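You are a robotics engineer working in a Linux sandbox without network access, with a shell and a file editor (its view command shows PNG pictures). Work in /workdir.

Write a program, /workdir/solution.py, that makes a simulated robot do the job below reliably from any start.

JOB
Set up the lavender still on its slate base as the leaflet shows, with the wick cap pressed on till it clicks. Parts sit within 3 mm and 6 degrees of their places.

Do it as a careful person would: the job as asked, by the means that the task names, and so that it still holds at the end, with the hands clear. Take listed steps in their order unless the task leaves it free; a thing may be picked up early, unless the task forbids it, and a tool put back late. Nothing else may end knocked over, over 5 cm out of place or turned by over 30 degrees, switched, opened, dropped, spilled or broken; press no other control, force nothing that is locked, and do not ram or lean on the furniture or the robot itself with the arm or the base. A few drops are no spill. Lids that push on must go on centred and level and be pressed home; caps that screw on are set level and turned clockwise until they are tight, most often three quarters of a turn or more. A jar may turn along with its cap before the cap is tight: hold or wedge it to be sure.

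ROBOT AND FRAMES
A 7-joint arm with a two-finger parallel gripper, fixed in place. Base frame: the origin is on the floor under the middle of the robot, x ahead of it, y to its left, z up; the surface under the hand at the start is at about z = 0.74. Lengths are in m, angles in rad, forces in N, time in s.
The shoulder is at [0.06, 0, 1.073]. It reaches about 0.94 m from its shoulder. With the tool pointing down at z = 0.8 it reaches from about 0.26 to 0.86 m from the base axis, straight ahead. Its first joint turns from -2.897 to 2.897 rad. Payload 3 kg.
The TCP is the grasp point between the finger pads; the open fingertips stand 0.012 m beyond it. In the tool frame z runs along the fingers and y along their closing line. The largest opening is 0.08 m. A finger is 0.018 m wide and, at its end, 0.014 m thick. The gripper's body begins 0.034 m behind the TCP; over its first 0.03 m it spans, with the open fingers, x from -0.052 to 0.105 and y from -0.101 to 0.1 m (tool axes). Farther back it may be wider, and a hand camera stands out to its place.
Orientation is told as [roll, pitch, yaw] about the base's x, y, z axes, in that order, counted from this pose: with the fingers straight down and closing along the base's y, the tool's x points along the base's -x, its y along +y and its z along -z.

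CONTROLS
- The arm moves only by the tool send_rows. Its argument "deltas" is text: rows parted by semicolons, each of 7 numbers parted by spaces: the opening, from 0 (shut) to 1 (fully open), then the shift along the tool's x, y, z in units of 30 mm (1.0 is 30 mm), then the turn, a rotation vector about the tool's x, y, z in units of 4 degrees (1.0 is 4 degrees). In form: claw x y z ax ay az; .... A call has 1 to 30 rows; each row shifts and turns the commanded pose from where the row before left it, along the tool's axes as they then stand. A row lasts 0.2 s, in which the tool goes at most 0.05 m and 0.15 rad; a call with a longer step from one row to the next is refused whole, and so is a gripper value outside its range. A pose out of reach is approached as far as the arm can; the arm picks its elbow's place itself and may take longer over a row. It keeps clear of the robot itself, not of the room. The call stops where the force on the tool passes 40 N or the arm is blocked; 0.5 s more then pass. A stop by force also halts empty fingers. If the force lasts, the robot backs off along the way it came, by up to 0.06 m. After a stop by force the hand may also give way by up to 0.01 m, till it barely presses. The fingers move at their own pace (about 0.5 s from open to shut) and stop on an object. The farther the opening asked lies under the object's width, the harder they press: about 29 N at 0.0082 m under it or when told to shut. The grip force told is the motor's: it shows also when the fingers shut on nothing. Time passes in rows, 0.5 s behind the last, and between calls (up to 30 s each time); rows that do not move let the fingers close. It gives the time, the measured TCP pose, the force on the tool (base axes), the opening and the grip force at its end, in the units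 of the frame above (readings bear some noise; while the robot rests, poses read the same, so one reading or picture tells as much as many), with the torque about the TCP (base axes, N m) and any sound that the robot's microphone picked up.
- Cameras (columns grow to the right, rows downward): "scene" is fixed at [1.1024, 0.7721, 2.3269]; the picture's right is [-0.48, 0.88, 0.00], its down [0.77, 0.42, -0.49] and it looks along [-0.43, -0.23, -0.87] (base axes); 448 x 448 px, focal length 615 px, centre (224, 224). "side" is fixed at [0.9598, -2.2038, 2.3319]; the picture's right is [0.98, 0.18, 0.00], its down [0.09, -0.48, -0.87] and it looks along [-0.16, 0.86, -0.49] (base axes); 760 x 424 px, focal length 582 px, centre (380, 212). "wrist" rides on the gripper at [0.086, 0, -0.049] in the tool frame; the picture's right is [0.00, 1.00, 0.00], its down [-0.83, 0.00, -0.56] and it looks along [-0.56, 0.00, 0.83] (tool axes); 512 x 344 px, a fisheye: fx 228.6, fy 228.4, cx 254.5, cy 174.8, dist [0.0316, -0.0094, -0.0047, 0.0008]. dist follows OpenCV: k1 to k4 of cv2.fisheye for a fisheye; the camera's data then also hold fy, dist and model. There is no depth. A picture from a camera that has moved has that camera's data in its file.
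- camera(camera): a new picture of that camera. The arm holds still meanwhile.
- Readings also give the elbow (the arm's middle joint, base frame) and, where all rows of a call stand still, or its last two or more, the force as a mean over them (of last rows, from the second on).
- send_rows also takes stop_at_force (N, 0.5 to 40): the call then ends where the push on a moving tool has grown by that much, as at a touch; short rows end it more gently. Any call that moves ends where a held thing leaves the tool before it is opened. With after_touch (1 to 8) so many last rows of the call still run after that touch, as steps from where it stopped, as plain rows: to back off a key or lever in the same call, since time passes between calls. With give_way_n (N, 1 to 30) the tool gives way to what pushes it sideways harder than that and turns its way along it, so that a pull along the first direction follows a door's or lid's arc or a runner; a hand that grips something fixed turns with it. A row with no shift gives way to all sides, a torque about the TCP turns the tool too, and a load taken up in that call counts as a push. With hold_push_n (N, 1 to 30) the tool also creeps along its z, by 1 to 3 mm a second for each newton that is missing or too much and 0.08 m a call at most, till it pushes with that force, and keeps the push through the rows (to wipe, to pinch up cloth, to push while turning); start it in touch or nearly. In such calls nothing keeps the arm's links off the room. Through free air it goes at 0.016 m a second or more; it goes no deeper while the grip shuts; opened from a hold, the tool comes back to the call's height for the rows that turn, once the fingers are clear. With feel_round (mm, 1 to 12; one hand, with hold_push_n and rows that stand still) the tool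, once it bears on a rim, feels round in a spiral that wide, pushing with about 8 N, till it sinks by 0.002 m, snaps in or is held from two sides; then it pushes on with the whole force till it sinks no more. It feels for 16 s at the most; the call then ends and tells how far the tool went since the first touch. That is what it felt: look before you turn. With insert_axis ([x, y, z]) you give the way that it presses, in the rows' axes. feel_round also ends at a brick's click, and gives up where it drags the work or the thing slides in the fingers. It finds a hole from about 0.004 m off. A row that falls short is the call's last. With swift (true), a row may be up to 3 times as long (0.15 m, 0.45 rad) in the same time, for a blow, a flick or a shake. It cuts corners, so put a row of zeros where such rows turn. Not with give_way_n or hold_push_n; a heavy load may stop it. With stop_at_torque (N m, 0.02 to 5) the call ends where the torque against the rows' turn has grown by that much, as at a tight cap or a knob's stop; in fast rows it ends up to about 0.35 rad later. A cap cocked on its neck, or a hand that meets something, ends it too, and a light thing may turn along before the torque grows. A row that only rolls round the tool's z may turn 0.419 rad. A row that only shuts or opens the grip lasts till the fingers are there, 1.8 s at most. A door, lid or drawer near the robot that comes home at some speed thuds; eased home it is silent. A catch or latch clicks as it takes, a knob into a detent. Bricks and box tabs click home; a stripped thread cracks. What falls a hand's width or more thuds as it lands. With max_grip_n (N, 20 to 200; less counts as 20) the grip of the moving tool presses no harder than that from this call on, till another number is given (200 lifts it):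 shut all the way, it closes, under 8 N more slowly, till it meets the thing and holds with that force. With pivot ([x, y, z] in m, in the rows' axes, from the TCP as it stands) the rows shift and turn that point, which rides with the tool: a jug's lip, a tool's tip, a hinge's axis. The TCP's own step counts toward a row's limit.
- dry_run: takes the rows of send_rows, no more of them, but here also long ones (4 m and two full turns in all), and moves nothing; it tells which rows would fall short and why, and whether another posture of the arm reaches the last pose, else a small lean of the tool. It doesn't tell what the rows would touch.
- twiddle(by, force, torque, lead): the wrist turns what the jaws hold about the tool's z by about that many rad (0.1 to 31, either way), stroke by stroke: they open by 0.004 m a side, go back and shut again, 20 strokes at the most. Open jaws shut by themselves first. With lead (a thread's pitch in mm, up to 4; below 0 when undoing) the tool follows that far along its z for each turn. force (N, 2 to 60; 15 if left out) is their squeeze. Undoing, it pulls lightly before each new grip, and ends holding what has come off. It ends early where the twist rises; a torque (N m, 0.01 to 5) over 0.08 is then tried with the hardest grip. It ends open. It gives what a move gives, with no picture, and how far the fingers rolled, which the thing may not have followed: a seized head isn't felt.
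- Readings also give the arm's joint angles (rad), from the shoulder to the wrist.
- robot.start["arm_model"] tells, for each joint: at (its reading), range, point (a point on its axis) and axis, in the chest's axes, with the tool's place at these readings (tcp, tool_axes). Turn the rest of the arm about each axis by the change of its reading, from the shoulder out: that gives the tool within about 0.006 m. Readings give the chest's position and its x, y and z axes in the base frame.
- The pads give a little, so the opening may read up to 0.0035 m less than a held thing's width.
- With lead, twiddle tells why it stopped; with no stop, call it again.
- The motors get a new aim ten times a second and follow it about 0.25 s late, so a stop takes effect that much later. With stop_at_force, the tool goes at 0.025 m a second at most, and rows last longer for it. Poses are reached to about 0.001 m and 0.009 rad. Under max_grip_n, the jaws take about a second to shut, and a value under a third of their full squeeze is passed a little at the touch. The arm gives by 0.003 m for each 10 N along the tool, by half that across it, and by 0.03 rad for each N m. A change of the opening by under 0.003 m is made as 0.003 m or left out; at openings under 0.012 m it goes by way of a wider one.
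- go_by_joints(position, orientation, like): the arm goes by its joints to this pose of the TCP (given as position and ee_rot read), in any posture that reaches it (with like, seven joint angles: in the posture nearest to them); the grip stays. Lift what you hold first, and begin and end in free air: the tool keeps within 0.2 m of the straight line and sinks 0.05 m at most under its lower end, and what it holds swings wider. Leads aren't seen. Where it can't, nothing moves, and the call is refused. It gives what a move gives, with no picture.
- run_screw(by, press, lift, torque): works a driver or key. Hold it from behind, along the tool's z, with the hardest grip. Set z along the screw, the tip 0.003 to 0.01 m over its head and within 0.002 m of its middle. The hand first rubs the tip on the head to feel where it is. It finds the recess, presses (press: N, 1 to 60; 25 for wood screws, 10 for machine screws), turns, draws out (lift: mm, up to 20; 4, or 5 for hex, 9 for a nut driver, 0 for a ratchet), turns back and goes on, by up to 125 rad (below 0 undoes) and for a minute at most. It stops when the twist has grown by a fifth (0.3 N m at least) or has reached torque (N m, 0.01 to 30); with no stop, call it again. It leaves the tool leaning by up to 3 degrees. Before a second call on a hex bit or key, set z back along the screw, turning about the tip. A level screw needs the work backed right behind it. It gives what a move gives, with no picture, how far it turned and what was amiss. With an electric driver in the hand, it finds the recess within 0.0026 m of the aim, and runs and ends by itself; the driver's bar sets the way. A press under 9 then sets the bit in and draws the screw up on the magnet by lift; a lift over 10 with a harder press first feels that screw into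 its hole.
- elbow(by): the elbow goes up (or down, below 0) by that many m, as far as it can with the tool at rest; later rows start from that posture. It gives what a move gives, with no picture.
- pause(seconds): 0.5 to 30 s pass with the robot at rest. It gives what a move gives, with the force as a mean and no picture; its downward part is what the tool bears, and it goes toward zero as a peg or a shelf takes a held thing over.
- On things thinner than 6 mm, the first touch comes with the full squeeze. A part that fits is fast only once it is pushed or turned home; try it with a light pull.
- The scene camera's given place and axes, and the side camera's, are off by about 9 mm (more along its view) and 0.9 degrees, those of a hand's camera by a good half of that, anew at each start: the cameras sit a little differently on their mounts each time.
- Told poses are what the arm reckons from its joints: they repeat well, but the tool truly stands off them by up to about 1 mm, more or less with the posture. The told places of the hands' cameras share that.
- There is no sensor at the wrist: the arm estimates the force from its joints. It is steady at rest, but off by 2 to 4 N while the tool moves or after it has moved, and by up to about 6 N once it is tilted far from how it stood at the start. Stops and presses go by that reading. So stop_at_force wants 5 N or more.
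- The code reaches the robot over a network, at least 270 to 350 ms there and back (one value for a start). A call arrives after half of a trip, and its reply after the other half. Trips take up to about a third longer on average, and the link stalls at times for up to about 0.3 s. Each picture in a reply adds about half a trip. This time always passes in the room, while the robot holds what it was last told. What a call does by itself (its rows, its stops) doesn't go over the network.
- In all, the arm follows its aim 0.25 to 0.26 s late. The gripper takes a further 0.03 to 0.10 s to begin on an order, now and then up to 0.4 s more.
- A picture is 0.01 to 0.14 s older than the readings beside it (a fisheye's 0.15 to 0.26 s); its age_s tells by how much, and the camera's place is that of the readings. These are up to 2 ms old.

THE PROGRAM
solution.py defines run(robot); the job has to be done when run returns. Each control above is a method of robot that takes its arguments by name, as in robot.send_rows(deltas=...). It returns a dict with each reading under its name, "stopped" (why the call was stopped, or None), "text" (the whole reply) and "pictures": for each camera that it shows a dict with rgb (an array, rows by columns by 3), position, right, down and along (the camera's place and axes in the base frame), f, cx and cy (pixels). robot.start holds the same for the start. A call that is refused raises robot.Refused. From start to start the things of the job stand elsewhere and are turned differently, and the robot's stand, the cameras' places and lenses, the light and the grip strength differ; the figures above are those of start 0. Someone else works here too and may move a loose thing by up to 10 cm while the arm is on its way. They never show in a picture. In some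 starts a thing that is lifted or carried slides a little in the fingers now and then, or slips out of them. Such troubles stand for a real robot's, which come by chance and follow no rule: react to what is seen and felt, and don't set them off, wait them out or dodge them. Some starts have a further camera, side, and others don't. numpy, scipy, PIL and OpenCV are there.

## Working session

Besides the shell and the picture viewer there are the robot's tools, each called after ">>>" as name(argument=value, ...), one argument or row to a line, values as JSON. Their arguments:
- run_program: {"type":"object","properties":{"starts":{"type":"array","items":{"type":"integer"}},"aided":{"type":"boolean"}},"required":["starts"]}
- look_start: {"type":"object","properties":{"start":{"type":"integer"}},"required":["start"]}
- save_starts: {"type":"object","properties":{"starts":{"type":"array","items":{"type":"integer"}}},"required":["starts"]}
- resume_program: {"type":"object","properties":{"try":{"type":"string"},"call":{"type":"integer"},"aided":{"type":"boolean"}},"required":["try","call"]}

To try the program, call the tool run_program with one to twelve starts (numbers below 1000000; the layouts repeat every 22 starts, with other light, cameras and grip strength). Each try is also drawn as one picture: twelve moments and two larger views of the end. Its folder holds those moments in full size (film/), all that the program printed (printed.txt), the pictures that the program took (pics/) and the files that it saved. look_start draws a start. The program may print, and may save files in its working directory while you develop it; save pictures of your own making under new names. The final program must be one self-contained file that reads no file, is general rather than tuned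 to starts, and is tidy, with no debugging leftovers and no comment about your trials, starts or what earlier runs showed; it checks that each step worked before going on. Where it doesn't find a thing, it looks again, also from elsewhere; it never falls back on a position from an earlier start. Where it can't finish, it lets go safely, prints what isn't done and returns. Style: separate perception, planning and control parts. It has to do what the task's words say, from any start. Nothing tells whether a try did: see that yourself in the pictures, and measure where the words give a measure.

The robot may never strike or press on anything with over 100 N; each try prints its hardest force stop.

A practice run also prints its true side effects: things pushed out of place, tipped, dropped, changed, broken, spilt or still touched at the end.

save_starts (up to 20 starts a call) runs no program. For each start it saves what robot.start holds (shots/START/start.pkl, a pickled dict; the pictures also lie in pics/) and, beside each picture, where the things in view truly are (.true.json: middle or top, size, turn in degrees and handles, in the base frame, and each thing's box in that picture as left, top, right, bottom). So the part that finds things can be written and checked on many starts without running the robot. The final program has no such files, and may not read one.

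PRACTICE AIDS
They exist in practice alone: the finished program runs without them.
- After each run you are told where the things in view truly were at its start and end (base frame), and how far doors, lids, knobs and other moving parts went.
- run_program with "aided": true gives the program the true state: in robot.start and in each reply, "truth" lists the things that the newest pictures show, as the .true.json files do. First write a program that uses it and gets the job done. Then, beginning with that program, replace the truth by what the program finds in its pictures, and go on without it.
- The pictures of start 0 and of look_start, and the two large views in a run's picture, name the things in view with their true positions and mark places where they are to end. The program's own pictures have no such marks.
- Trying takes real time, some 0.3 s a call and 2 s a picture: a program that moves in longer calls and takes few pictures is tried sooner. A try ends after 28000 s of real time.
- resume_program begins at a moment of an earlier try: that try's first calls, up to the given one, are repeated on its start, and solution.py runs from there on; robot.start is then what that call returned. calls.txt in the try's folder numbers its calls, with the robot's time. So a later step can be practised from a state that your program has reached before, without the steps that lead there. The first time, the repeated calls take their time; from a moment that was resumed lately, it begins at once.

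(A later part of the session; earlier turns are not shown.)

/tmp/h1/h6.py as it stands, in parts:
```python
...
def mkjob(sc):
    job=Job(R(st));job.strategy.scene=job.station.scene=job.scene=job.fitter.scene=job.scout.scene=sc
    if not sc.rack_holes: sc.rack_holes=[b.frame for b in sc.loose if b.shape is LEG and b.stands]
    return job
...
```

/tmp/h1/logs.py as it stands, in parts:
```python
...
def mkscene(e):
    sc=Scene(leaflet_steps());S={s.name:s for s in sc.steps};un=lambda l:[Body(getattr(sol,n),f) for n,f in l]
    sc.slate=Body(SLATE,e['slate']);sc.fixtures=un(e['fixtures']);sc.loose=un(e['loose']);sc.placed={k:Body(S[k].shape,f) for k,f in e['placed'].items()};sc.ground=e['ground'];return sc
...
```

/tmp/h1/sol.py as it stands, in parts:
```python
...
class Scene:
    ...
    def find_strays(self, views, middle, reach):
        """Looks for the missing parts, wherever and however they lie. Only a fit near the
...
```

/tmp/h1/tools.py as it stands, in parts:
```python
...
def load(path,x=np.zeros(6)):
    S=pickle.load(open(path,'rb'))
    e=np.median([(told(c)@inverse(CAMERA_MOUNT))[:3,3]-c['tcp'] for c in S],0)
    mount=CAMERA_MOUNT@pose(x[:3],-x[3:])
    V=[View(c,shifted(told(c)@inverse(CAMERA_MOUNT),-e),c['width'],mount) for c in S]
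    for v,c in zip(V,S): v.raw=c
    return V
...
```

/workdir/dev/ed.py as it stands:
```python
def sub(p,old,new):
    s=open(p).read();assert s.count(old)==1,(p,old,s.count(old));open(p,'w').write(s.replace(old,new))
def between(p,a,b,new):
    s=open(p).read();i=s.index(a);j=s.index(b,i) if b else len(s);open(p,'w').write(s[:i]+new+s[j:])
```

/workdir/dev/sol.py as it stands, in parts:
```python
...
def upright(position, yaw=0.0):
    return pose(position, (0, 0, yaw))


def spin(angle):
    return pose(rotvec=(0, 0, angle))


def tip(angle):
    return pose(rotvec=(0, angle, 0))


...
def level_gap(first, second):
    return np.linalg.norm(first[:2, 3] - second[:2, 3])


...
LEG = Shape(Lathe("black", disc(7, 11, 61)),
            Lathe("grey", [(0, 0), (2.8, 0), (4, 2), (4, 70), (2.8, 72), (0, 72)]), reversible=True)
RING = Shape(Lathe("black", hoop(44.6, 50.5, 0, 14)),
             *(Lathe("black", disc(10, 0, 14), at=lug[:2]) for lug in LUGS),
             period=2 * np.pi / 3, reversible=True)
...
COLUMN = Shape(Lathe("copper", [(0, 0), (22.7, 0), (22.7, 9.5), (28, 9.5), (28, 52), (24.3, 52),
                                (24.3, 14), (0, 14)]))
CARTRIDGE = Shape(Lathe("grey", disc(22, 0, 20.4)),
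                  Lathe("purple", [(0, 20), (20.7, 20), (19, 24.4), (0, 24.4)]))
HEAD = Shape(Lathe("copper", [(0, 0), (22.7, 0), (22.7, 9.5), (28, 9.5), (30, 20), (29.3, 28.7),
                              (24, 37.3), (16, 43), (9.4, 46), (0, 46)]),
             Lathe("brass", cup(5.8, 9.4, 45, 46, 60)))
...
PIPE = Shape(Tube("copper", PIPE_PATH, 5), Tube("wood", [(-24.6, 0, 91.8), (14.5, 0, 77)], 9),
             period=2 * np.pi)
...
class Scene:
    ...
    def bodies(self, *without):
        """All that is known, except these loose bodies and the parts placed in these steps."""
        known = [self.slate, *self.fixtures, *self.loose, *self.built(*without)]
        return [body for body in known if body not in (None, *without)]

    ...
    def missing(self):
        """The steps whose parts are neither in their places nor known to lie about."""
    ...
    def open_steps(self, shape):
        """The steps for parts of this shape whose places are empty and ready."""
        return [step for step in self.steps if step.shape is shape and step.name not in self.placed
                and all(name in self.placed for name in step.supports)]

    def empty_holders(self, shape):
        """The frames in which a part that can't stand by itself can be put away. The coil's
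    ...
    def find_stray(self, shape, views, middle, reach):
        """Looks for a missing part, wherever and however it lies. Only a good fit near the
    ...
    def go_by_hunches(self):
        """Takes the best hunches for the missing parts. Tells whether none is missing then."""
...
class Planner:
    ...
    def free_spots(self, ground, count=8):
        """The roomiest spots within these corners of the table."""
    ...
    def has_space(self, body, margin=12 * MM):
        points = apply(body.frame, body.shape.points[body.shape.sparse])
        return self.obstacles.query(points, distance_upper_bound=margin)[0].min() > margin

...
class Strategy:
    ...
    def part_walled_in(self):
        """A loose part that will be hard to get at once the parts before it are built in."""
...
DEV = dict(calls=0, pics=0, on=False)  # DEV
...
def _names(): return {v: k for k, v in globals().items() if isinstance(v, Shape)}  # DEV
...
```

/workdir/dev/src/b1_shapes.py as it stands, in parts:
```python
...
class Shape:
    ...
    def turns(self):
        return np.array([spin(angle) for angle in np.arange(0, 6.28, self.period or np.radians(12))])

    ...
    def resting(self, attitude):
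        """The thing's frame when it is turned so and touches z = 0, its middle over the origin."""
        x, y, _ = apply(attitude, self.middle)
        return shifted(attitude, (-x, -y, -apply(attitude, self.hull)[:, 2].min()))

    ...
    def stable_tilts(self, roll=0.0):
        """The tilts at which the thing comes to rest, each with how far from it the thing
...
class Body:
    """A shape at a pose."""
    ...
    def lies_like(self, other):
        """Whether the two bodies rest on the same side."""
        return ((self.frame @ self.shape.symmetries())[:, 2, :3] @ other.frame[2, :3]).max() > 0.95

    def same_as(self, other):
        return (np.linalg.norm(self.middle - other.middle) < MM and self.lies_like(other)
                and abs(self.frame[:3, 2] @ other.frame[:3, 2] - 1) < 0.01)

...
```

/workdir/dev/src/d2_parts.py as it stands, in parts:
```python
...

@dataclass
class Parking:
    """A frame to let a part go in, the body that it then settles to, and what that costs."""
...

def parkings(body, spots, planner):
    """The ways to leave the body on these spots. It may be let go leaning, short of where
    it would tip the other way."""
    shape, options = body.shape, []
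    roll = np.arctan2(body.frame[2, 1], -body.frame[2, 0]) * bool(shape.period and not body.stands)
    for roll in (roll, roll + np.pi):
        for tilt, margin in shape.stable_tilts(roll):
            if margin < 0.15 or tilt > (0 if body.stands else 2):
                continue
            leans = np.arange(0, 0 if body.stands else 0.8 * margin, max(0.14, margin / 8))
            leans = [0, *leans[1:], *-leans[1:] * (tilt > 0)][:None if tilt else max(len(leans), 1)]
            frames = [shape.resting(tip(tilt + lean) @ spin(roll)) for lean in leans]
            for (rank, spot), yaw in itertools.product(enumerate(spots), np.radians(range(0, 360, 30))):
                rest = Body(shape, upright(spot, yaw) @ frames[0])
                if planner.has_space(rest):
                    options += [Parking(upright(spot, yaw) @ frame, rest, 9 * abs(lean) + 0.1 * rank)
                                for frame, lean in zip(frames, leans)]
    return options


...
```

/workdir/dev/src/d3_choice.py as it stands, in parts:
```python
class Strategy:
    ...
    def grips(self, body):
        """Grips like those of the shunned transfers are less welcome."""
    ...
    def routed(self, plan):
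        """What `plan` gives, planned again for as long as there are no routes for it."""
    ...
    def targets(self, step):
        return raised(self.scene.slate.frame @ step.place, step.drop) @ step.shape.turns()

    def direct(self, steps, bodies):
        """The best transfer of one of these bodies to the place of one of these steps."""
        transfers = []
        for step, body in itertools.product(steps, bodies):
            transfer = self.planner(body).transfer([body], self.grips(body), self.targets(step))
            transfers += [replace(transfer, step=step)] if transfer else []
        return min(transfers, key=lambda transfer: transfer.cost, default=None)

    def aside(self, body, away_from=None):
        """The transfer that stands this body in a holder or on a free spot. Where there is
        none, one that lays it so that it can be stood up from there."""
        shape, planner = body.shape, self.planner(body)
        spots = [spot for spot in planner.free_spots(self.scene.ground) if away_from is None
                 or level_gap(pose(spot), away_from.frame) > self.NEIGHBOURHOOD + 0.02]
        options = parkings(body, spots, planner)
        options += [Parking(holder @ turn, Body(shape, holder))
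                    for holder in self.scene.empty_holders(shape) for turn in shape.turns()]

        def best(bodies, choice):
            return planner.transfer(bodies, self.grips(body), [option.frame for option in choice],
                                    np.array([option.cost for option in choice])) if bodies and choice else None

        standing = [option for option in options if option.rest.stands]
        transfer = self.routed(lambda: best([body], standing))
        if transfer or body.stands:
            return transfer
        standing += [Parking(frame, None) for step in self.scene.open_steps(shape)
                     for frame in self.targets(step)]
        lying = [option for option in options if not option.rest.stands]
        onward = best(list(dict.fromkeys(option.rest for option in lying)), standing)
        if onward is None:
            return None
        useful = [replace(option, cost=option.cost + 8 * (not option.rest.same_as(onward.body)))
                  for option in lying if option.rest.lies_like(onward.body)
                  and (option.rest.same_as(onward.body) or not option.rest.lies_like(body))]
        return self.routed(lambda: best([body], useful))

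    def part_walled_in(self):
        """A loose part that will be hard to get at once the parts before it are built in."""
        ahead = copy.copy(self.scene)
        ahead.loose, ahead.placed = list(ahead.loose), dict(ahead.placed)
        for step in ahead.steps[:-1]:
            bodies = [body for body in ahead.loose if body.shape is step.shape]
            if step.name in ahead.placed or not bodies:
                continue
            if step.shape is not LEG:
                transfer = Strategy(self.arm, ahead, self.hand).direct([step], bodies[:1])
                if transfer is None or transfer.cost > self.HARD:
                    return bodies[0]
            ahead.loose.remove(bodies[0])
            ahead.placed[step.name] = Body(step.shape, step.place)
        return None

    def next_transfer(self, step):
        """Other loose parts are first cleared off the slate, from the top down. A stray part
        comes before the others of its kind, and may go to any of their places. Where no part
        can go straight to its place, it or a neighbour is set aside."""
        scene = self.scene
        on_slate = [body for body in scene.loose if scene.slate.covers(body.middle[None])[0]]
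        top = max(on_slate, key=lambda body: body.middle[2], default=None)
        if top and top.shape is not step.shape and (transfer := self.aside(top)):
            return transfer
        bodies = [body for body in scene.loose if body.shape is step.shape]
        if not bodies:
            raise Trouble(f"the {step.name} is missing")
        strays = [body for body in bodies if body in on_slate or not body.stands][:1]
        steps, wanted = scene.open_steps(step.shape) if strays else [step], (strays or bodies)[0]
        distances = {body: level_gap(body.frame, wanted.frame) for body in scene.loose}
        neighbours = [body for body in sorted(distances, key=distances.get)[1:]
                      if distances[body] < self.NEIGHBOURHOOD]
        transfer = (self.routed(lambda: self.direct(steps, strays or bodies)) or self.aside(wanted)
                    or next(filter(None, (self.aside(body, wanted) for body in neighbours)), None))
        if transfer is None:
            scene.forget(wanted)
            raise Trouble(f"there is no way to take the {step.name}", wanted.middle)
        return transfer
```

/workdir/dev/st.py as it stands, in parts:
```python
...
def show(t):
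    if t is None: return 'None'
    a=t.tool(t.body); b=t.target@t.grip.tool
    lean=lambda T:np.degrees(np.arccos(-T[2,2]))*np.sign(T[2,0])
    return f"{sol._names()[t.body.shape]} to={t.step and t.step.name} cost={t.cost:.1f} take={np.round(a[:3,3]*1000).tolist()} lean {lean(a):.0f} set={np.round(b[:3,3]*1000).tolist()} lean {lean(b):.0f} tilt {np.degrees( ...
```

```bash
cd /workdir/dev/src; cat f1_job.py; cat ../x3.py
```

```text
# ======================================================================================
# The job
# ======================================================================================

class Scout:
    """Carries the camera about to find things."""

    SURVEY_HEIGHT = 1.05
    # Azimuth (degrees) and distance from the shoulder.
    SURVEY_STOPS = [(0, 0.40), (24, 0.40), (48, 0.40), (72, 0.40), (96, 0.40),
                    (92, 0.62), (70, 0.62), (48, 0.62), (26, 0.62), (4, 0.62)]
    SURVEY_STRETCH = (0.4, 0.4), 0.6
    # Over a spot: drawn in by, twist, pitch.
    CALIBRATION_STOPS = [(0.03, -1.4, 0), (0, 0, 0.35), (0.05, 0, -0.15),
                         (0, 1.5, 0), (0, 3.0, 0), (0, 3.0, -0.3)]
    ROUND_STOPS = [(0, -1.4, 0), (0.02, 0, 0), (0, 1.5, 0), (0, 3.0, 0)]

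    def __init__(self, station):
        self.station, self.scene, self.surveys = station, station.scene, 0

    def views_from(self, tools):
        station, views = self.station, []
        station.hand.set_fingers(Hand.SPAN)
        for tool in tools:
            path = station.route(tool)
            try:
                if path is not None:
                    station.hand.travel(path)
                    views.append(station.camera.look())
            except Blocked:
                station.hand.withdraw()
        return views

    def survey(self):
        """Views of the whole table, from other places each time."""
        aside, twist = [(0, 0), (10, 0.7), (-8, -0.7)][self.surveys % 3]
        self.surveys += 1
        return self.views_from(
            self.station.arm.tool_at(np.radians(azimuth + aside), distance, self.SURVEY_HEIGHT, twist)
            for azimuth, distance in self.SURVEY_STOPS)

    def look_round(self, spot, stops=ROUND_STOPS):
        """Close views of a spot from all sides. Where the arm needs it, the hand stays
        higher, leans outward or stands off the spot."""
        arm, scene, tools = self.station.arm, self.scene, []
        azimuth, distance = arm.polar(pose(spot) @ DOWN)[:2]
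        tops = [body.cloud()[:, 2].max() for body in scene.near(pose(spot))
                if body.shape is not LEAFLET]
        height = max(0.16, max(tops, default=0) + 0.045 - scene.level)
        ways = grid([0, 0.04, 0.08, 0.12], [0, 0.15, 0.3, 0.45], [0, -0.05, 0.05, 0.1]).reshape(-1, 3)
        for drawn_in, twist, pitch in stops:
            options = [arm.tool_at(azimuth, distance - drawn_in - off - (height + rise) * np.tan(lean),
                                   scene.level + height + rise, twist,
                                   -lean * np.sin(twist), pitch - lean * np.cos(twist))
                       for rise, lean, off in ways]
            tools.append(options[np.argmin(0.4 * arm.solve(options)[0] + np.abs(ways) @ [10, 2, 10])])
        return self.views_from(tools)

    def explore(self):
        """Finds the slate, calibrates the camera on it and finds the parts."""
        camera, scene = self.station.camera, self.scene
        for _ in range(4):
            scene.slate, scene.fixtures = None, []
            views = self.survey()
            camera.learn_colours(views)
            if self.find_base(views) and self.calibrate(views):
                break
        else:
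            raise Trouble("the slate wasn't found")
        found = scene.take_stock(views, *self.SURVEY_STRETCH) or self.follow_leads([])
        if not (found or any(self.search() for _ in range(3))):
            raise Trouble(f"not to be found: {', '.join(step.name for step in scene.missing())}")

    def find_base(self, views):
        scene = self.scene
        volume = ColourVolume(views, *self.SURVEY_STRETCH, scene.level)
        scene.slate = find_slate(volume, views)
        if scene.slate:
            scene.fixtures += filter(None, [find_leaflet(volume, views, [scene.slate])])
        return scene.slate

    def calibrate(self, earlier_views):
        views = self.look_round(self.scene.slate.middle, self.CALIBRATION_STOPS)
        slate = self.scene.slate
        for _ in range(3):
            mount, slate, spread = calibrate(views, slate)
            dev_note("cal", spread=spread, mount=mount, slate=slate.frame)  # DEV
            self.station.camera.remount(mount if spread < 2 else CAMERA_MOUNT, views + earlier_views)
        self.scene.slate = slate
        return spread < 0.35

    def examine(self, spot, visited):
        visited.append(spot[:2])
        views = self.look_round(spot)
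        self.scene.inspect_near(views, spot)
        return bool(views) and self.scene.take_stock(views, spot, 0.22)

    def follow_leads(self, visited):
        """Looks closer at the likeliest spots not yet visited, till all is accounted for."""
        for _ in range(3):
            lead, _ = best_of(fit for fit in self.scene.leads if all(
                np.linalg.norm(fit[0].middle[:2] - spot) > 0.05 for spot in visited))
            if lead is None:
                return False
            if self.examine(lead.middle, visited):
                return True
        return False

    def search(self, spot=None):
        """Looks round the spot and then, while something is missing, all over the table.
        Tells whether everything is accounted for."""
        scene, visited = self.scene, []
        scene.leads, scene.hunches = [], []
        return (spot is not None and (self.examine(spot, visited) or self.follow_leads(visited))
                or scene.take_stock(self.survey(), *self.SURVEY_STRETCH)
                or self.follow_leads(visited) or scene.go_by_hunches())


class Fitter:
    """Takes parts and sets them down. The load is the held part in the tool's frame."""

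    SEATED = 1.8 * MM

    def __init__(self, station):
        self.station, self.hand, self.scene = station, station.hand, station.scene
        self.look = station.camera.look
        self.transfer, self.load, self.load_as_taken = None, None, None

    # ---- Taking a part -------------------------------------------------------------------

    def line_up(self, plan):
        """Brings the hand over the part of the transfer that `plan` gives and finds the part
        there exactly. Where it turns out to be turned or shifted, plans again."""
        scene, turn = self.scene, np.pi
        for _ in range(5):
            self.transfer = transfer = plan()
            if transfer is None:
                raise Trouble("there is no way to take the part")
            expected, grip = transfer.body, transfer.grip
            self.hand.set_fingers(grip.opening)
            self.station.go(grip.backed_off(transfer.tool(expected)))
            if not (expected.stands and expected.shape in (RING, COIL)):
                turn = 0.12
            views, others = [self.look()], scene.near(expected.frame, expected)
            body, quality = settle(expected, views, 6 * MM, others, turn)
            if quality < 0.55:
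                body, quality = best_of([(body, quality), settle(expected, views, 14 * MM, others)])
            dev_note("look", body=body, was=expected, quality=quality, grip=grip.tool, cost=transfer.cost, to=transfer.step and transfer.step.name)  # DEV
            if quality < PLAUSIBLE:
                raise Trouble("a part isn't where it was", expected.middle)
            scene.loose[scene.loose.index(expected)] = transfer.body = body
            if angle_between(expected.frame, body.frame) < 0.1 and gap(expected.frame, body.frame) < 7 * MM:
                return transfer
            turn = 0.12
        raise Trouble("a part can't be made out", expected.middle)

    def take(self):
        hand, transfer = self.hand, self.transfer
        body, grip = transfer.body, transfer.grip
        goal = transfer.tool(body)
        way = goal[:3, :3] @ grip.way
        hand.approach(goal, np.array([40, 22, 8, 0]) * MM, way)
        if gap(hand.tool, goal) > 2.5 * MM or not hand.grasp(grip.width):
            hand.set_fingers(grip.opening)
            hand.withdraw(way=way)
            raise Blocked("the fingers didn't get hold of a part", body.middle)
        view = self.look()
        self.scene.forget(body)
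        held = inverse(view.tool) @ body.frame @ transfer.turn
        dev_note("shut", held=held, shown=refine(body, [view], IN_SEAT)[1])  # DEV
        centred = (inverse(grip.tool) - held)[1, 3]
        self.load = self.load_as_taken = Body(body.shape, shifted(held, (0, centred, 0)))
        hand.withdraw()

    # ---- Setting it down -----------------------------------------------------------------

    def check_load(self):
        view = self.look()
        self.load = fit_load(self.load, view)
        return view

    def carry(self, target, depth):
        """Brings the load over the target. Gives a view from there."""
        self.station.go(raised(target @ inverse(self.load.frame), depth + HEADROOM), self.load)
        return self.check_load()

    def slate_in(self, view, *in_front):
        scene = self.scene
        slate, shown = refine(scene.slate, [view], ON_TABLE, [*in_front, *scene.built()])
        dev_note("slate", slate=slate, was=scene.slate, shown=shown)  # DEV
        if shown < 0.45:
            raise Trouble("the slate isn't where it was", scene.slate.middle)
        if gap(slate.frame, scene.slate.frame) > 1.5 * MM:
            scene.slate = slate
        return slate

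    def insert(self, target, depth, feel):
        """Lowers the load into its seat at the target. Gives how far it then stands proud."""
        hand, goal = self.hand, target @ inverse(self.load.frame)

        def proud():
            return (hand.tool @ self.load.frame - target)[2, 3]

        if (hand.approach(goal, depth + np.array([16, 8, 2.5]) * MM)
                and not hand.sink((hand.tool - goal)[2, 3] + 8 * MM)):
            self.load = self.load_as_taken
            dev_note("sunk", touched=False)  # DEV
            return np.inf
        dev_note("sunk", proud=proud() * 1000, miss=(hand.tool @ self.load.frame - target)[:3, 3])  # DEV
        if proud() > self.SEATED:
            self.check_load()
        if proud() > self.SEATED:
            hand.press(10)
            dev_note("pushed", proud=proud() * 1000)  # DEV
        if proud() > self.SEATED and feel:
            hand.press(10, rows=5, feel_round=4)
            dev_note("felt", proud=proud() * 1000, text=hand.reading["text"])  # DEV
        return proud()

    def hover(self, target):
        """Lowers the load to a target at which it is to touch nothing."""
        goal = target @ inverse(self.load.frame)
        return 0.0 if self.hand.approach(goal, np.array([24, 16, 11, 5, 0]) * MM) else np.inf

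    def install(self):
        scene, hand, step = self.scene, self.hand, self.transfer.step
        turn = inverse(raised(scene.slate.frame @ step.place, step.drop)) @ self.transfer.target
        place = scene.seat(step) @ turn
        for attempt in range(3):
            view = self.carry(scene.slate.frame @ place, step.depth)
            slate = self.slate_in(view, Body(step.shape, view.tool @ self.load.frame))
            if step.drop:
                proud = self.hover(raised(slate.frame @ place, step.drop))
            else:
                proud = self.insert(slate.frame @ place, step.depth, feel=attempt > 0)
            if (proud < np.clip(0.4 * step.depth, self.SEATED, 4.5 * MM)
                    or step.shape is CAP and hand.heard_click):
                break
            hand.withdraw(step.depth + HEADROOM)
        else:
            raise Trouble(f"the {step.name} won't go in", slate.middle)
        hand.let_go(self.transfer.grip)
        scene.placed[step.name] = Body(step.shape, place)
        if proud > self.SEATED and step.shape is not CAP:
            raise Trouble(f"the {step.name} may sit high", (slate.frame @ place)[:3, 3])

    def set_down(self, target, anyway=False):
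        """Sets the load down on the table or in a holder; it has to be found again."""
        for attempt in range(3):
            if attempt:
                self.hand.withdraw(SETTING_DEPTH + HEADROOM)
            self.carry(target, SETTING_DEPTH)
            if self.insert(target, SETTING_DEPTH, feel=attempt > 0) < 6 * MM:
                break
        else:
            if not anyway:
                raise Blocked("a part can't be set down there", target[:3, 3])
        self.hand.let_go(self.transfer.grip)
        self.scene.last_rests[self.load.shape].append(target)

    # ---- Finishing and checking a step ---------------------------------------------------

    def measure(self, step):
        """The placed part, as a view from where the hand is shows it."""
        scene, view = self.scene, self.look()
        slate, others = self.slate_in(view), scene.built(step.name)
        part = Body(step.shape, slate.frame @ scene.placed[step.name].frame)
        part, _ = search(part, [view], shifts_within(3 * MM if step.drop else MM, 0.5 * MM), others)
        part, shown = refine(part, [view], IN_SEAT, others)
        dev_note("measure", off=inverse(slate.frame @ step.place) @ part.frame, shown=shown, misfit=misfit(part.frame, slate.frame @ scene.aim(step), step.shape))  # DEV
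        if shown < 0.35:
            raise Trouble(f"the {step.name} isn't seen in its place", part.middle)
        scene.placed[step.name] = Body(step.shape, inverse(slate.frame) @ part.frame)
        return misfit(part.frame, slate.frame @ scene.aim(step), step.shape)

    def stance_over(self, step, height, opening):
        """Brings the hand over a placed part. Gives the pose at which the lowest edge of
        the fingertips is at this height on the part's axis."""
        part = Body(step.shape, self.scene.slate.frame @ self.scene.placed[step.name].frame)
        grips = [Grip(tool, opening - 14 * MM, upward(tool))
                 for pitch in np.radians(range(-32, 33, 8))
                 for tool in [pose(height * UP) @ tip(pitch) @ DOWN
                              @ pose((9 * MM * np.sign(pitch), 0, -12 * MM))]]
        transfer = self.station.planner(step.name).transfer([part], grips, part.frame @ part.shape.turns())
        if transfer is None:
            raise Trouble(f"the {step.name} can't be reached")
        self.hand.set_fingers(opening)
        self.station.go(raised(transfer.tool(part), 30 * MM))
        return transfer.tool(part)

    def touch(self, goal):
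        hand = self.hand
        if hand.approach(goal, np.array([16, 8, 3]) * MM) and hand.sink(8 * MM):
            return
        hand.withdraw()
        raise Trouble("the fingertips didn't meet the part where it should be")

    def press_home(self, step):
        """Presses on the cap, to both sides of its wick, till it clicks."""
        hand = self.hand
        self.touch(self.stance_over(step, 18 * MM, 12.5 * MM))
        for force in (12, 18, 22, 26, 30):
            if hand.heard_click:
                break
            hand.press(force)
        dev_note("pressed", clicked=hand.heard_click, force=force)  # DEV
        hand.withdraw()
        if not hand.heard_click:
            raise Trouble(f"the {step.name} didn't click")

    def centre(self, step):
        """Slides a part that was let fall to the middle of its place with a light touch."""
        scene = self.scene
        goal = self.stance_over(step, step.shape.high[2], 0)
        self.touch(goal)
        off = (scene.placed[step.name].frame - step.place)[:3, 3] * [1, 1, 0]
        self.hand.press(4, -scene.slate.frame[:3, :3] @ off)
        self.hand.withdraw()
        self.hand.set_fingers(Hand.SPAN)

    def finish(self, step):
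        """Checks that the part sits well, and does what is left to do for it."""
        off = self.measure(step)
        for _ in range(4):
            if step.drop and off > 0.6:
                self.centre(step)
                off = self.measure(step)
        if off > SITS_WELL:
            raise Trouble(f"the {step.name} sits badly", apply(self.scene.slate.frame, step.place[:3, 3]))
        if step.shape is CAP and not self.hand.heard_click:
            self.press_home(step)


class Job:
    """Takes the leaflet's steps in their order and deals with what goes wrong."""

    ROUNDS_A_STEP = 12

    def __init__(self, robot):
        self.station = Station(robot)
        self.scout, self.fitter = Scout(self.station), Fitter(self.station)
        self.hand, self.scene = self.station.hand, self.station.scene
        self.strategy = Strategy(self.station.arm, self.scene, self.hand)
        self.looked_ahead = False

    def undone(self):
        return [step for step in self.scene.steps if step.name not in self.scene.finished]

    def move_part(self, plan):
        """One transfer, as `plan` gives it. If it fails, the part goes back to where it was."""
        fitter = self.fitter
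        try:
            transfer = fitter.line_up(plan)
            fitter.take()
            if transfer.step:
                fitter.install()
            else:
                fitter.set_down(transfer.target)
                self.scout.search(apply(transfer.target, transfer.body.shape.middle))
        except Trouble as trouble:
            if isinstance(trouble, Blocked):
                self.strategy.shunned.append(fitter.transfer)
            if self.hand.held_width:
                self.hand.withdraw(30 * MM)
                fitter.set_down(transfer.body.frame @ transfer.turn, anyway=True)
                self.scene.loose.append(transfer.body)
            if fitter.transfer and fitter.transfer.body in self.scene.loose and not fitter.transfer.body.stands:
                self.scene.forget(fitter.transfer.body)
            raise

    def look_ahead(self):
        """Before the still grows tall, moves a part out from behind it."""
        body = self.strategy.part_walled_in()
        self.looked_ahead = body is None or self.strategy.aside(body) is None
        if not self.looked_ahead:
            self.move_part(lambda: self.strategy.aside(self.scene.loose_near(body)))

    def advance(self):
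        """Finishes a part that has been placed, or else moves the next one."""
        undone = self.undone()
        step = next((step for step in undone if step.name in self.scene.placed), undone[0])
        if step.name in self.scene.placed:
            self.fitter.finish(step)
            self.scene.finished.add(step.name)
            self.strategy.shunned.clear()
        elif step.shape is LEG and not self.looked_ahead:
            self.look_ahead()
        else:
            self.move_part(lambda: self.strategy.next_transfer(step))
        if not self.undone():
            self.scout.search(self.scene.slate.middle)

    def run(self):
        self.scout.explore()
        rounds = Counter()
        while self.undone():
            name = self.undone()[0].name
            DEV["step"] = name  # DEV
            dev_state(self)  # DEV
            rounds[name] += 1
            if rounds[name] > self.ROUNDS_A_STEP:
                raise Trouble(f"the {name} has been tried often enough")
            try:
                self.advance()
            except Trouble as trouble:
                print(f"At the {name}: {trouble}.")
                dev_note("trouble", what=str(trouble), tool=self.hand.tool)  # DEV
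                dev_scene(self.scene, "before")  # DEV
                spot = self.hand.tool[:3, 3] if trouble.spot is None else trouble.spot
                self.step_back(40 * MM)
                self.scout.search(spot)

    def step_back(self, height=0.1):
        """Sets down whatever is still held, and takes the hand away."""
        hand = self.hand
        if hand.held_width:
            hand.sink(hand.tool[2, 3] - self.scene.level)
            hand.set_fingers(hand.width + 14 * MM)
        hand.withdraw(height)


def run(robot):
    DEV["on"] = True; DEV["start"] = {k: v for k, v in robot.start.items() if k in ("arm_model", "chest position")}  # DEV
    job = Job(robot)
    for part in (job.run, job.step_back):
        try:
            part()
        except (Trouble, robot.Refused) as trouble:
            print(f"Stopped: {trouble}.")
    undone = [step.name for step in job.undone()]
    print(f"Not done: {', '.join(undone)}." if undone else "The still is set up.")

_run = run
def run(robot):
    table = {0.4012: "BUCKET", 0.4198: "LEG RING", -0.0169: "BURNER LEG COLUMN PIPE", 0.3938: "BEAKER LEG BOILER HEAD",
             0.4546: "CAP RING COIL CARTRIDGE PIPE", -0.0694: "BURNER BEAKER BUCKET HEAD",
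             0.2984: "LEG BOILER COLUMN CARTRIDGE PIPE", 0.1888: "CAP LEG BUCKET COIL"}
    key = min(table, key=lambda x: abs(x - robot.start["position"][0]))
    DEV["rng"] = np.random.default_rng(int(abs(key) * 1e4))
    DEV["drops"] = table[key].split()
    print("drops", DEV["drops"])
    _run(robot)
```

```bash
cd /workdir/dev; cat ed.py; cat q5.py; cat par.sh; cat h6.py; ls /tmp/sc_*.pkl | wc -l; cat lg2.sh; cat st.py
```

```text
def sub(p,old,new):
    s=open(p).read();assert s.count(old)==1,(p,old,s.count(old));open(p,'w').write(s.replace(old,new))
def between(p,a,b,new):
    s=open(p).read();i=s.index(a);j=s.index(b,i) if b else len(s);open(p,'w').write(s[:i]+new+s[j:])
from st import *
import h6,zlib
def case(run,name,seed):
    rng=np.random.default_rng(zlib.crc32(f'{run}{name}{seed}'.encode()))
    sc=mkscene(pickle.load(open(f'/tmp/sc_{run}.pkl','rb')));job=h6.mkjob(sc);sc.ground=np.array([b.middle[:2] for b in sc.bodies()]);ground0=np.array([b.middle[:2] for b in sc.loose])
    for step in sc.steps:
        body=[b for b in sc.loose if b.shape is step.shape][0]; sc.loose.remove(body)
        if step.name==name: break
        sc.placed[step.name]=Body(step.shape,step.place)
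    sh=step.shape; tree=cKDTree(np.concatenate([b.cloud() for b in sc.bodies()]))
    hull=ground0+0.03*unit(ground0-ground0.mean(0)); D=Delaunay(hull)
    rests=[sh.resting(tip(np.pi/2))] if not sh.period else sh.fallen_rests()
    if sh is CAP and rng.random()<0.5: rests=[sh.fallen_rests()[1]]
    if sh in (BEAKER,CARTRIDGE,COLUMN) and rng.random()<0.2: rests=[sh.fallen_rests()[-1]]
    if sh is COIL: rests=[r for r in rests if tilt_of(r)<2.6]
    if sh is PIPE: rests=[r for r in rests if abs(tilt_of(r)-np.pi/2)<0.3]
    for k in range(2000):
        p=body.middle[:2]+rng.normal(size=2)*(0.05+k*1e-4)
        b=Body(sh,upright((*p,sc.level),rng.uniform(0,6.28))@rests[rng.integers(len(rests))])
        if D.find_simplex(p)>=0 and tree.query(b.cloud())[0].min()>0.003 and not sc.slate.covers(b.middle[None])[0]: break
    sc.loose.append(b); return sc,job,step,b
def play(sc,job,step,verbose=False):
    out=[]
    for k in range(6):
        t0=time.time()
        try: tr=job.strategy.next_transfer(step)
        except Trouble: tr=None
        if verbose: print(show(tr),round(time.time()-t0,1))
        if tr is None: return False,out+['None']
        g=tr.grip; tool=tr.tool(tr.body); sh=tr.body.shape
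        ok=job.station.planner().route(job.hand.tool,g.backed_off(tool),g.opening) is not None
        sc.loose.remove(tr.body)
        depth=tr.step.depth if tr.step else 0.014; tgt=raised(tr.target,-tr.step.drop) if tr.step else tr.target
        ok2=job.station.planner().route(raised(tool,0.06),raised(tgt@g.tool,depth+0.03),g.width,Body(sh,inverse(g.tool))) is not None
        out.append(f"{'' if sh is step.shape else sol._names()[sh][:4]}{np.degrees(tilt_of(tr.body.frame)):.0f}>{'P' if tr.step else round(np.degrees(tilt_of(tr.target)))}{'' if ok else '!r'}{'' if ok2 else '!c'}"+(f"({time.time()-t0:.0f}s)" if time.time()-t0>20 else ''))
        if tr.step: return True,out
        f=tr.target; t=tilt_of(f)
        if t>0.01:
            rest=min([a for a,_ in sh.stable_tilts(np.pi/2*bool(sh.period))]+[np.pi/2],key=lambda a:abs(a-t)*(0.7 if a==0 and sh is not LEG else 1))
            ax=unit(np.cross(UP,f[:3,2])); nb=Body(sh,f).rolled((rest-t)*ax)
        else: nb=Body(sh,f)
        sc.loose.append(nb)
    return False,out
if __name__=='__main__':
    runs=sorted(f[8:-4] for f in glob.glob('/tmp/sc_*.pkl'))[int(sys.argv[2])::int(sys.argv[3])]
    for name in sys.argv[1].split(','):
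        name=name.replace('_',' ');good=0;moves=0;bad=[];t0=time.time()
        for run in runs:
            sc,job,step,b=case(run,name,0); ok,out=play(sc,job,step)
            good+=ok;moves+=len(out)*ok
            if not ok or '!' in ' '.join(out) or 's)' in ' '.join(out): bad.append(f"{run}:{' '.join(out)}")
        print(name,f'{good}/{len(runs)} moves {moves/max(good,1):.1f} t{time.time()-t0:.0f}',' | '.join(bad)[:600],flush=True)
export OMP_NUM_THREADS=1 OPENBLAS_NUM_THREADS=1; (timeout ${5:-570} python q5.py $1 ${3:-0} ${4:-2} > /tmp/a.txt 2>&1 & timeout ${5:-570} python q5.py $2 ${3:-0} ${4:-2} > /tmp/b.txt 2>&1; wait); cat /tmp/a.txt /tmp/b.txt
from logs import *
class R:
    def __init__(s,start): s.start=start
st=pickle.load(open('/workdir/shots/0/start.pkl','rb'))
lean=lambda t:np.degrees(np.arccos(min(-t[2,2],1)))
def mkjob(sc):
    job=Job(R(st));job.strategy.scene=job.station.scene=job.scene=job.fitter.scene=job.scout.scene=sc
    if not sc.rack_holes: sc.rack_holes=[b.frame for b in sc.loose if b.shape is LEG and b.stands]
    return job
if __name__=='__main__':
  for run in sys.argv[1:]:
    sc=mkscene(pickle.load(open(f'/tmp/sc_{run}.pkl','rb')));job=mkjob(sc);out=[]
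    for step in sc.steps:
        t0=time.time();tr=job.strategy.next_transfer(step);tool=tr.tool(tr.body);g=tr.grip
        if tr.step is None: out.append(f'{step.name} ASIDE');break
        pl=job.station.planner();ok=pl.route(job.hand.tool,g.backed_off(tool),g.opening) is not None
        sc.loose.remove(tr.body);pl=job.station.planner();load=Body(step.shape,inverse(g.tool))
        tgt=raised(tr.target,-step.drop)
        ok2=pl.route(raised(tool,0.06),raised(tgt@g.tool,step.depth+0.03),g.width,load) is not None
        if lean(tool)>1 or not(ok and ok2): out.append(f'{step.name} c{tr.cost:.1f} l{lean(tool):.0f} {"" if ok and ok2 else (ok,ok2)}')
        sc.placed[step.name]=Body(step.shape,inverse(sc.slate.frame)@tgt)
    print(run,out,flush=True)
22
# usage: lg2.sh run firstline count [width]
grep -n -v -E "^   |^slate|^state|^round|^shut|^cal|^before" /workdir/runs/$1/log.txt | awk -F: -v a=$2 '$1>=a' | sed -e 's/seated_shown/s/; s/free_shown/f/; s/ held=[^k]*kept/ kept/; s/ was=[^q]*quality/ q/; s/\.0\([],]\)/\1/g; s/, /,/g; s/quality/q/' | head -$3 | cut -c1-${4:-170}
from logs import *
import time
def rounds(L):
    out=[]
    for i,e in enumerate(L):
        if e['kind']=='more': out.append((i,L[i-1],e))
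    return out
def restore(L,k):
    i,s,m=rounds(L)[k]; sc=mkscene(s); sc.finished=set(m['finished']); sc.rack_holes=m['rack_holes']
    sc.last_rests.update({getattr(sol,n):v for n,v in m['last_rests'].items()})
    arm=Arm(m['start']); return sc,arm,m
def show(t):
    if t is None: return 'None'
    a=t.tool(t.body); b=t.target@t.grip.tool
    lean=lambda T:np.degrees(np.arccos(-T[2,2]))*np.sign(T[2,0])
    return f"{sol._names()[t.body.shape]} to={t.step and t.step.name} cost={t.cost:.1f} take={np.round(a[:3,3]*1000).tolist()} lean {lean(a):.0f} set={np.round(b[:3,3]*1000).tolist()} lean {lean(b):.0f} tilt {np.degrees(tilt_of(t.body.frame)):.0f}->{np.degrees(tilt_of(t.target)):.0f}"
```

```bash
cd /workdir/dev; cat > r1.py <<'EOF'
from ed import *
p='src/d2_parts.py'
between(p,'def parkings(body, spots, planner):','@dataclass\nclass Step:','''def release_attitudes(body):
    """For each way that the body can rest: the turns in which it can be let go to end so,
    the rest itself first, with their leans. A fallen part may lean short of where it would
    tip the other way; one that stands stays upright."""
    shape = body.shape
    roll = 0.0 if body.stands or not shape.period else np.arctan2(body.frame[2, 1], -body.frame[2, 0])
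    for side in (roll, roll + np.pi):
        for tilt, margin in shape.stable_tilts(side):
            if margin >= 0.15 and tilt <= (0 if body.stands else 2):
                leans = [0.0] if body.stands else np.arange(0, 0.8 * margin, max(0.14, margin / 8))
                leans = [*leans, *(-lean for lean in leans[1:] if tilt)]
                yield [(tip(tilt + lean) @ spin(side), abs(lean)) for lean in leans]


def parkings(body, spots, planner):
    """The ways to leave the body on these spots, of which the first are the roomiest."""
    shape, options = body.shape, []
    for attitudes in release_attitudes(body):
        frames = [(shape.resting(attitude), lean) for attitude, lean in attitudes]
        for (rank, spot), yaw in itertools.product(enumerate(spots), np.radians(range(0, 360, 30))):
            rest = Body(shape, upright(spot, yaw) @ frames[0][0])
            if planner.has_space(rest):
                options += [Parking(upright(spot, yaw) @ frame, rest, 9 * lean + 0.1 * rank)
                            for frame, lean in frames]
    return options


''')
p='src/d3_choice.py'
between(p,'    def aside(self, body, away_from=None):','    def part_walled_in','''    def parking(self, planner, bodies, options):
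        """The best transfer of one of these bodies to one of these parkings."""
        if not (bodies and options):
            return None
        return planner.transfer(bodies, self.grips(bodies[0]), [option.frame for option in options],
                                np.array([option.cost for option in options]))

    def aside(self, body, away_from=None):
        """The transfer that stands this body in a holder or on a free spot. Where there is
        none, one that lays it so that it can be stood up from there."""
        shape, planner = body.shape, self.planner(body)
        options = parkings(body, planner.free_spots(self.scene.ground), planner)
        options += [Parking(holder @ turn, Body(shape, holder))
                    for holder in self.scene.empty_holders(shape) for turn in shape.turns()]
        options = [option for option in options if away_from is None
                   or level_gap(option.frame, away_from.frame) > self.NEIGHBOURHOOD + 0.02]
        standing = [option for option in options if option.rest.stands]
        transfer = self.routed(lambda: self.parking(planner, [body], standing))
        if transfer or body.stands:
            return transfer
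        standing += [Parking(frame, Body(shape, frame)) for step in self.scene.open_steps(shape)
                     for frame in self.targets(step)]
        lying = [option for option in options if not option.rest.stands]
        onward = self.parking(planner, list(dict.fromkeys(option.rest for option in lying)), standing)
        if onward is None:
            return None
        useful = [replace(option, cost=option.cost + 8 * (not option.rest.same_as(onward.body)))
                  for option in lying if option.rest.lies_like(onward.body)
                  and (option.rest.same_as(onward.body) or not option.rest.lies_like(body))]
        return self.routed(lambda: self.parking(planner, [body], useful))

''')
sub(p,'''        comes before the others of its kind, and may go to any of their places. Where no part
        can go straight to its place, it or a neighbour is set aside."""''','''        comes before the others of its kind, and may go to any of their places. One that can't
        go straight to its place is set aside; failing that, its neighbours are moved first."""''')
sub(p,'''        transfer = (self.routed(lambda: self.direct(steps, strays or bodies)) or self.aside(wanted)
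''','''        transfer = (self.routed(lambda: self.direct(steps, strays or bodies)) or self.aside(wanted)
                    or self.routed(lambda: self.direct([step], [body for body in bodies if body is not wanted]))
''')
EOF
python r1.py && sh build.sh && export OMP_NUM_THREADS=1 OPENBLAS_NUM_THREADS=1; ls /tmp/sc_*.pkl | sed 's/.*sc_//; s/.pkl//' > /tmp/runs.txt; (timeout 560 python h6.py $(head -11 /tmp/runs.txt) > /tmp/a.txt 2>&1 & timeout 560 python h6.py $(tail -11 /tmp/runs.txt) > /tmp/b.txt 2>&1; wait); cat /tmp/a.txt /tmp/b.txt
```

```text
008_start1 ['wick cap c4.3 l16 ', 'column c2.0 l8 ', 'cartridge c2.0 l8 ', 'head c2.7 l16 ', 'pipe c4.7 l32 ']
010_start12 ['beaker c1.2 l8 ', 'column c1.7 l8 ', 'cartridge c1.7 l8 ', 'pipe c4.4 l11 ']
010_start3 ['column c1.2 l8 ', 'pipe c1.7 l7 ']
010_start4 ['wick cap c1.8 l8 ', 'cartridge c1.6 l8 ', 'pipe c8.8 l39 ']
010_start5 ['beaker c4.1 l24 ', 'drop ring c3.0 l8 ', 'boiler c1.8 l8 ', 'pipe c8.2 l34 ']
012_start0 ['burner c2.8 l8 ', 'pipe c4.5 l22 ']
012_start10 ['burner c2.6 l16 ', 'wick cap c2.5 l8 ', 'leg 1 c2.5 l16 ', 'leg 2 c3.8 l24 ', 'boiler c1.5 l8 ', 'column c1.9 l8 ', 'cartridge c2.7 l16 ', 'head c2.1 l16 ', 'pipe c4.6 l22 ']
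012_start11 ['beaker c1.3 l8 ', 'wick cap c1.9 l8 ', 'leg 4 c2.4 l16 ', 'leg 6 c2.9 l16 ', 'coil c1.3 l8 ', 'pipe c9.1 l37 ']
012_start3 ['column c1.2 l8 ', 'pipe c1.7 l7 ']
012_start5 ['beaker c4.0 l24 ', 'drop ring c3.0 l8 ', 'boiler c1.8 l8 ', 'pipe c8.2 l34 ']
012_start6 ['wick cap c3.5 l16 ', 'cartridge c1.6 l8 ', 'pipe c9.8 l40 ']
013_start13 ['burner c1.5 l8 ', 'wick cap c1.9 l8 ']
013_start14 ['burner c2.6 l8 ', 'wick cap c6.5 l40 ', 'cartridge c1.9 l8 ', 'pipe c3.6 l17 ']
013_start15 ['burner c3.8 l16 ', 'beaker c1.2 l8 ', 'wick cap c2.7 l8 ', 'leg 1 c2.3 l16 ', 'leg 2 c3.7 l24 ', 'boiler c1.3 l8 ', 'column c1.5 l8 ', 'cartridge c2.2 l8 ', 'head c2.3 l16 ']
013_start16 ['burner c1.8 l8 ', 'beaker c1.2 l8 ', 'wick cap c2.4 l8 ', 'leg 4 c1.8 l8 ', 'leg 6 c3.1 l16 ', 'coil c1.3 l8 ', 'pipe c3.4 l15 ']
013_start17 ['beaker c1.5 l8 ', 'leg 6 c2.8 l16 ', 'cartridge c1.5 l8 ', 'head c2.3 l16 ', 'pipe c8.2 l32 ']
013_start18 ['burner c1.8 l8 ', 'beaker c1.2 l8 ', 'wick cap c3.0 l16 ', 'leg 1 c1.3 l8 ', 'leg 2 c2.6 l16 ', 'column c2.0 l8 ', 'cartridge c1.6 l8 ', 'head c1.3 l8 ']
013_start19 ['burner c1.4 l8 ', 'beaker c2.6 l16 ', 'leg 4 c4.2 l24 ', 'leg 6 c6.1 l32 ', 'coil c2.2 l16 ', 'cartridge c1.9 l8 ', 'pipe c5.5 l22 ']
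013_start2 ['burner c3.0 l8 ', 'pipe c4.8 l7 ']
013_start7 ['burner c1.6 l8 ', 'beaker c2.1 l8 ', 'wick cap c1.9 l8 ', 'cartridge c3.5 l8 ']
013_start8 ['burner c1.7 l8 ', 'beaker c1.8 l8 ', 'wick cap c1.5 l8 ', 'column c2.9 l16 ', 'cartridge c2.0 l8 ', 'head c1.5 l8 ', 'pipe c2.9 l11 ']
Traceback (most recent call last):
  File "/workdir/dev/h6.py", line 14, in <module>
    t0=time.time();tr=job.strategy.next_transfer(step);tool=tr.tool(tr.body);g=tr.grip
                      ~~~~~~~~~~~~~~~~~~~~~~~~~~^^^^^^
  File "/workdir/dev/sol.py", line 1847, in next_transfer
    raise Trouble(f"there is no way to take the {step.name}", wanted.middle)
sol.Trouble: there is no way to take the cartridge
```

```bash
cd /workdir/dev; tail -1 /tmp/runs.txt; cat > r2.py <<'EOF'
from st import *
import h6
for run in sys.argv[1:]:
    sc=mkscene(pickle.load(open(f'/tmp/sc_{run}.pkl','rb')));job=h6.mkjob(sc);sc.ground=np.array([b.middle[:2] for b in sc.bodies()])
    for step in sc.steps[:3]:
        sc.loose.remove([b for b in sc.loose if b.shape is step.shape][0]); sc.placed[step.name]=Body(step.shape,step.place)
    t0=time.time(); b=job.strategy.part_walled_in()
    print(run, b and sol._names()[b.shape], round(time.time()-t0,1), b and show(job.strategy.aside(b)),flush=True)
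EOF
python r2.py $(cat /tmp/runs.txt); grep -n -E "trouble|^look" ../runs/013_start9/log.txt | cut -c1-200 | tail -12
```

```text
013_start9
008_start1 None 2.6 None
010_start12 None 2.2 None
010_start3 None 1.9 None
010_start4 None 1.9 None
010_start5 None 2.7 None
012_start0 None 1.7 None
012_start10 None 1.7 None
012_start11 None 2.1 None
012_start3 None 1.9 None
012_start5 None 2.7 None
012_start6 None 1.7 None
013_start13 None 1.6 None
013_start14 None 1.9 None
013_start15 None 1.6 None
013_start16 None 1.6 None
013_start17 None 1.9 None
013_start18 None 1.8 None
013_start19 None 2.7 None
013_start2 None 1.6 None
013_start7 None 2.1 None
013_start8 None 2.7 None
013_start9 CARTRIDGE 3.0 CARTRIDGE to=None cost=1.5 take=[587.0, 601.0, 766.0] lean 8 set=[260.0, 500.0, 766.0] lean 8 tilt 0->0
```

```bash
cd /workdir; cat > dev/x3.py <<'EOF'

_run = run
def run(robot):
    table = {0.4012: "BEAKER", 0.4198: "PIPE", -0.0169: "BURNER COLUMN", 0.3938: "BEAKER LEG HEAD",
             0.4546: "CAP CARTRIDGE", -0.0694: "BEAKER RING",
             0.2984: "LEG COLUMN CARTRIDGE", 0.1888: "CAP LEG PIPE"}
    key = min(table, key=lambda x: abs(x - robot.start["position"][0]))
    DEV["rng"] = np.random.default_rng(int(abs(key) * 1e4))
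    DEV["drops"] = table[key].split()
    print("drops", DEV["drops"])
    _run(robot)
EOF
cat dev/sol.py dev/x3.py > solution.py; python -c "import solution"; python -m pyflakes solution.py 2>&1 | head; cat dev/n1.py; df -h /workdir | tail -1
```

```text
python3.13: No module named pyflakes
"""Replays every close look at which something was missing."""
from logs import *
sol.DEV['print']=False
def episodes(L,P):
    """yield (scene entry before, pics, middle, strays) for each take_stock with strays"""
    last=None;pics_=[];strays=[];n=-1;more=None
    for e in L:
        k=e['kind']
        if k=='pic':
            n+=1
            if e['tag']=='views_from': pics_.append(n)
            else: pics_=[]
        elif k=='stray': strays.append(e)
        elif k=='more': more=e
        elif k=='scene':
            if strays and last is not None and last['ground'] is not None: yield last,pics_,strays,more,e
            last=e;pics_=[];strays=[]
        elif k in('before','state'): last=e;pics_=[]
def replay(L,P,before,idx,strays,more,after):
    # known bodies: those after the look, without the strays that it found
    sc=mkscene(after);found=[s['body'] for s in strays if s['body'] is not None]
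    sc.loose=[b for b in sc.loose if not any(np.allclose(b.frame,f) for f in found)]
    sc.placed={k:v for k,v in sc.placed.items() if not any(np.allclose(sc.slate.frame@v.frame,f) for f in found)}
    sc.last_rests={getattr(sol,k):v for k,v in more['last_rests'].items()}
    V=[mkview(P[i],P) for i in idx];mid=np.array(strays[0]['middle']);got=[]
    old=sol.dev_note;sol.dev_note=lambda kind,**w:got.append(w) if kind=='stray' else None
    t=time.time();sc.find_strays(V,mid,0.22 if len(mid)==3 else 0.6);sol.dev_note=old
    return V,got,time.time()-t,sc
if __name__=='__main__':
    run=sys.argv[1];L,P=loadlog(run);E=list(episodes(L,P));sel=eval(sys.argv[2]) if len(sys.argv)>2 else range(len(E));ims=[]
    for k in sel:
        if k>=len(E): break
        V,got,dt,sc=replay(L,P,*E[k])
        for s in E[k][2]:
            g=next((g for g in got if g['shape']==s['shape']),None)
            f=lambda F:'-' if F is None else f"{np.round(apply(F,getattr(sol,s['shape']).middle)*1000).astype(int).tolist()} t{np.degrees(tilt_of(F)):.0f}"
            print(run,k,s['shape'],f"pics {E[k][1][:1]}+{len(V)} at {np.round(np.array(s['middle'])[:2]*1000)} old {f(s['body'])} q{s['quality']:.2f} | new",f"{f(g['body'] and g['body'].frame)} q{g['quality']:.2f} {dt:.0f}s" if g else None,flush=True)
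            if g and g['body']:
                nv=nearest_views(V,g['body'],1)
                if nv: ims.append(lab(overlay(nv[0],[g['body']],size=250,pad=1.6),f"{k} {s['shape']} {g['quality']:.2f}"))
    if ims: mont(ims,6,f'/workdir/view/{run}.png')
/dev/vda        252G  6.5G   75G   8% /
```

```bash
cd /workdir/dev; python - <<'EOF'
from ed import *
sub('n1.py',"sc.last_rests={getattr(sol,k):v for k,v in more['last_rests'].items()}","sc.last_rests.update({getattr(sol,k):v for k,v in more['last_rests'].items()});sc.rack_holes=more['rack_holes']")
sub('n1.py',"sc.find_strays(V,mid,0.22 if len(mid)==3 else 0.6)","[sc.find_stray(st.shape,V,mid,0.22 if len(mid)==3 else 0.6) for st in sc.missing()];sc.go_by_hunches()")
EOF
export OMP_NUM_THREADS=1 OPENBLAS_NUM_THREADS=1; (timeout 500 python n1.py 016_start8 "range(8)" > /tmp/a.txt 2>&1 & timeout 500 python n1.py 016_start13 "range(8)" > /tmp/b.txt 2>&1; wait); cat /tmp/a.txt /tmp/b.txt
```

```text
016_start8 0 BURNER pics [18]+4 at [325. 469.] old [258, 457, 754] t0 q0.84 | new [258, 457, 754] t0 q0.84 3s
016_start8 1 BEAKER pics [28]+4 at [333. 449.] old [407, 228, 760] t90 q0.67 | new [407, 228, 760] t90 q0.67 3s
016_start8 2 BEAKER pics [32]+4 at [407. 228.] old [409, 229, 760] t90 q0.82 | new [409, 229, 760] t90 q0.82 3s
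016_start8 3 HEAD pics [38]+4 at [352. 452.] old [378, 406, 788] t0 q0.70 | new [378, 406, 788] t0 q0.70 12s
016_start8 4 HEAD pics [45]+4 at [280. 540.] old [280, 541, 770] t0 q0.82 | new [280, 541, 770] t0 q0.80 7s
016_start8 5 BEAKER pics [52]+4 at [ 70. 698.] old [62, 679, 760] t90 q0.85 | new [62, 679, 760] t90 q0.85 3s
016_start8 6 BEAKER pics [58]+4 at [ 98. 649.] old [1, 631, 760] t90 q0.83 | new [1, 631, 760] t90 q0.83 3s
016_start8 7 BEAKER pics [62]+4 at [  1. 631.] old [1, 630, 760] t90 q0.83 | new [1, 630, 760] t90 q0.83 8s
016_start8 7 CAP pics [62]+4 at [  1. 631.] old [-5, 628, 760] t74 q0.52 | new [-3, 619, 756] t90 q0.35 8s
016_start13 0 RING pics [68]+4 at [325. 579.] old [328, 532, 747] t0 q0.71 | new [328, 532, 747] t0 q0.71 37s
016_start13 1 BOILER pics [82]+4 at [610. 247.] old [712, 212, 777] t0 q0.74 | new [712, 212, 777] t0 q0.74 18s
016_start13 1 CARTRIDGE pics [82]+4 at [610. 247.] old [799, 253, 752] t0 q0.52 | new [799, 253, 752] t0 q0.42 18s
016_start13 2 BOILER pics [86]+4 at [712. 212.] old [712, 212, 777] t0 q0.79 | new [712, 212, 777] t0 q0.79 14s
016_start13 2 CARTRIDGE pics [86]+4 at [712. 212.] old [799, 253, 752] t0 q0.72 | new [799, 253, 752] t0 q0.66 14s
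016_start13 3 CARTRIDGE pics [90]+4 at [799. 253.] old [799, 253, 752] t0 q0.76 | new [799, 253, 752] t0 q0.74 5s
016_start13 4 BOILER pics [96]+4 at [667. 270.] old [731, 170, 777] t0 q0.64 | new [731, 170, 777] t0 q0.64 117s
016_start13 4 COIL pics [96]+4 at [667. 270.] old [840, 103, 783] t0 q0.40 | new [840, 103, 783] t0 q0.40 117s
016_start13 5 BOILER pics [100]+4 at [731. 170.] old [731, 170, 777] t0 q0.77 | new [731, 170, 777] t0 q0.77 71s
016_start13 5 COIL pics [100]+4 at [731. 170.] old [834, 107, 783] t0 q0.61 | new [834, 107, 783] t0 q0.60 71s
016_start13 6 COIL pics [104]+4 at [834. 107.] old [834, 108, 782] t0 q0.60 | new [834, 108, 783] t1 q0.64 95s
016_start13 7 COLUMN pics [118]+4 at [482. 393.] old [299, 350, 766] t153 q0.47 | new [299, 350, 766] t153 q0.47 9s
016_start13 7 CARTRIDGE pics [118]+4 at [482. 393.] old [630, 342, 780] t90 q0.53 | new [630, 342, 780] t90 q0.53 9s
```

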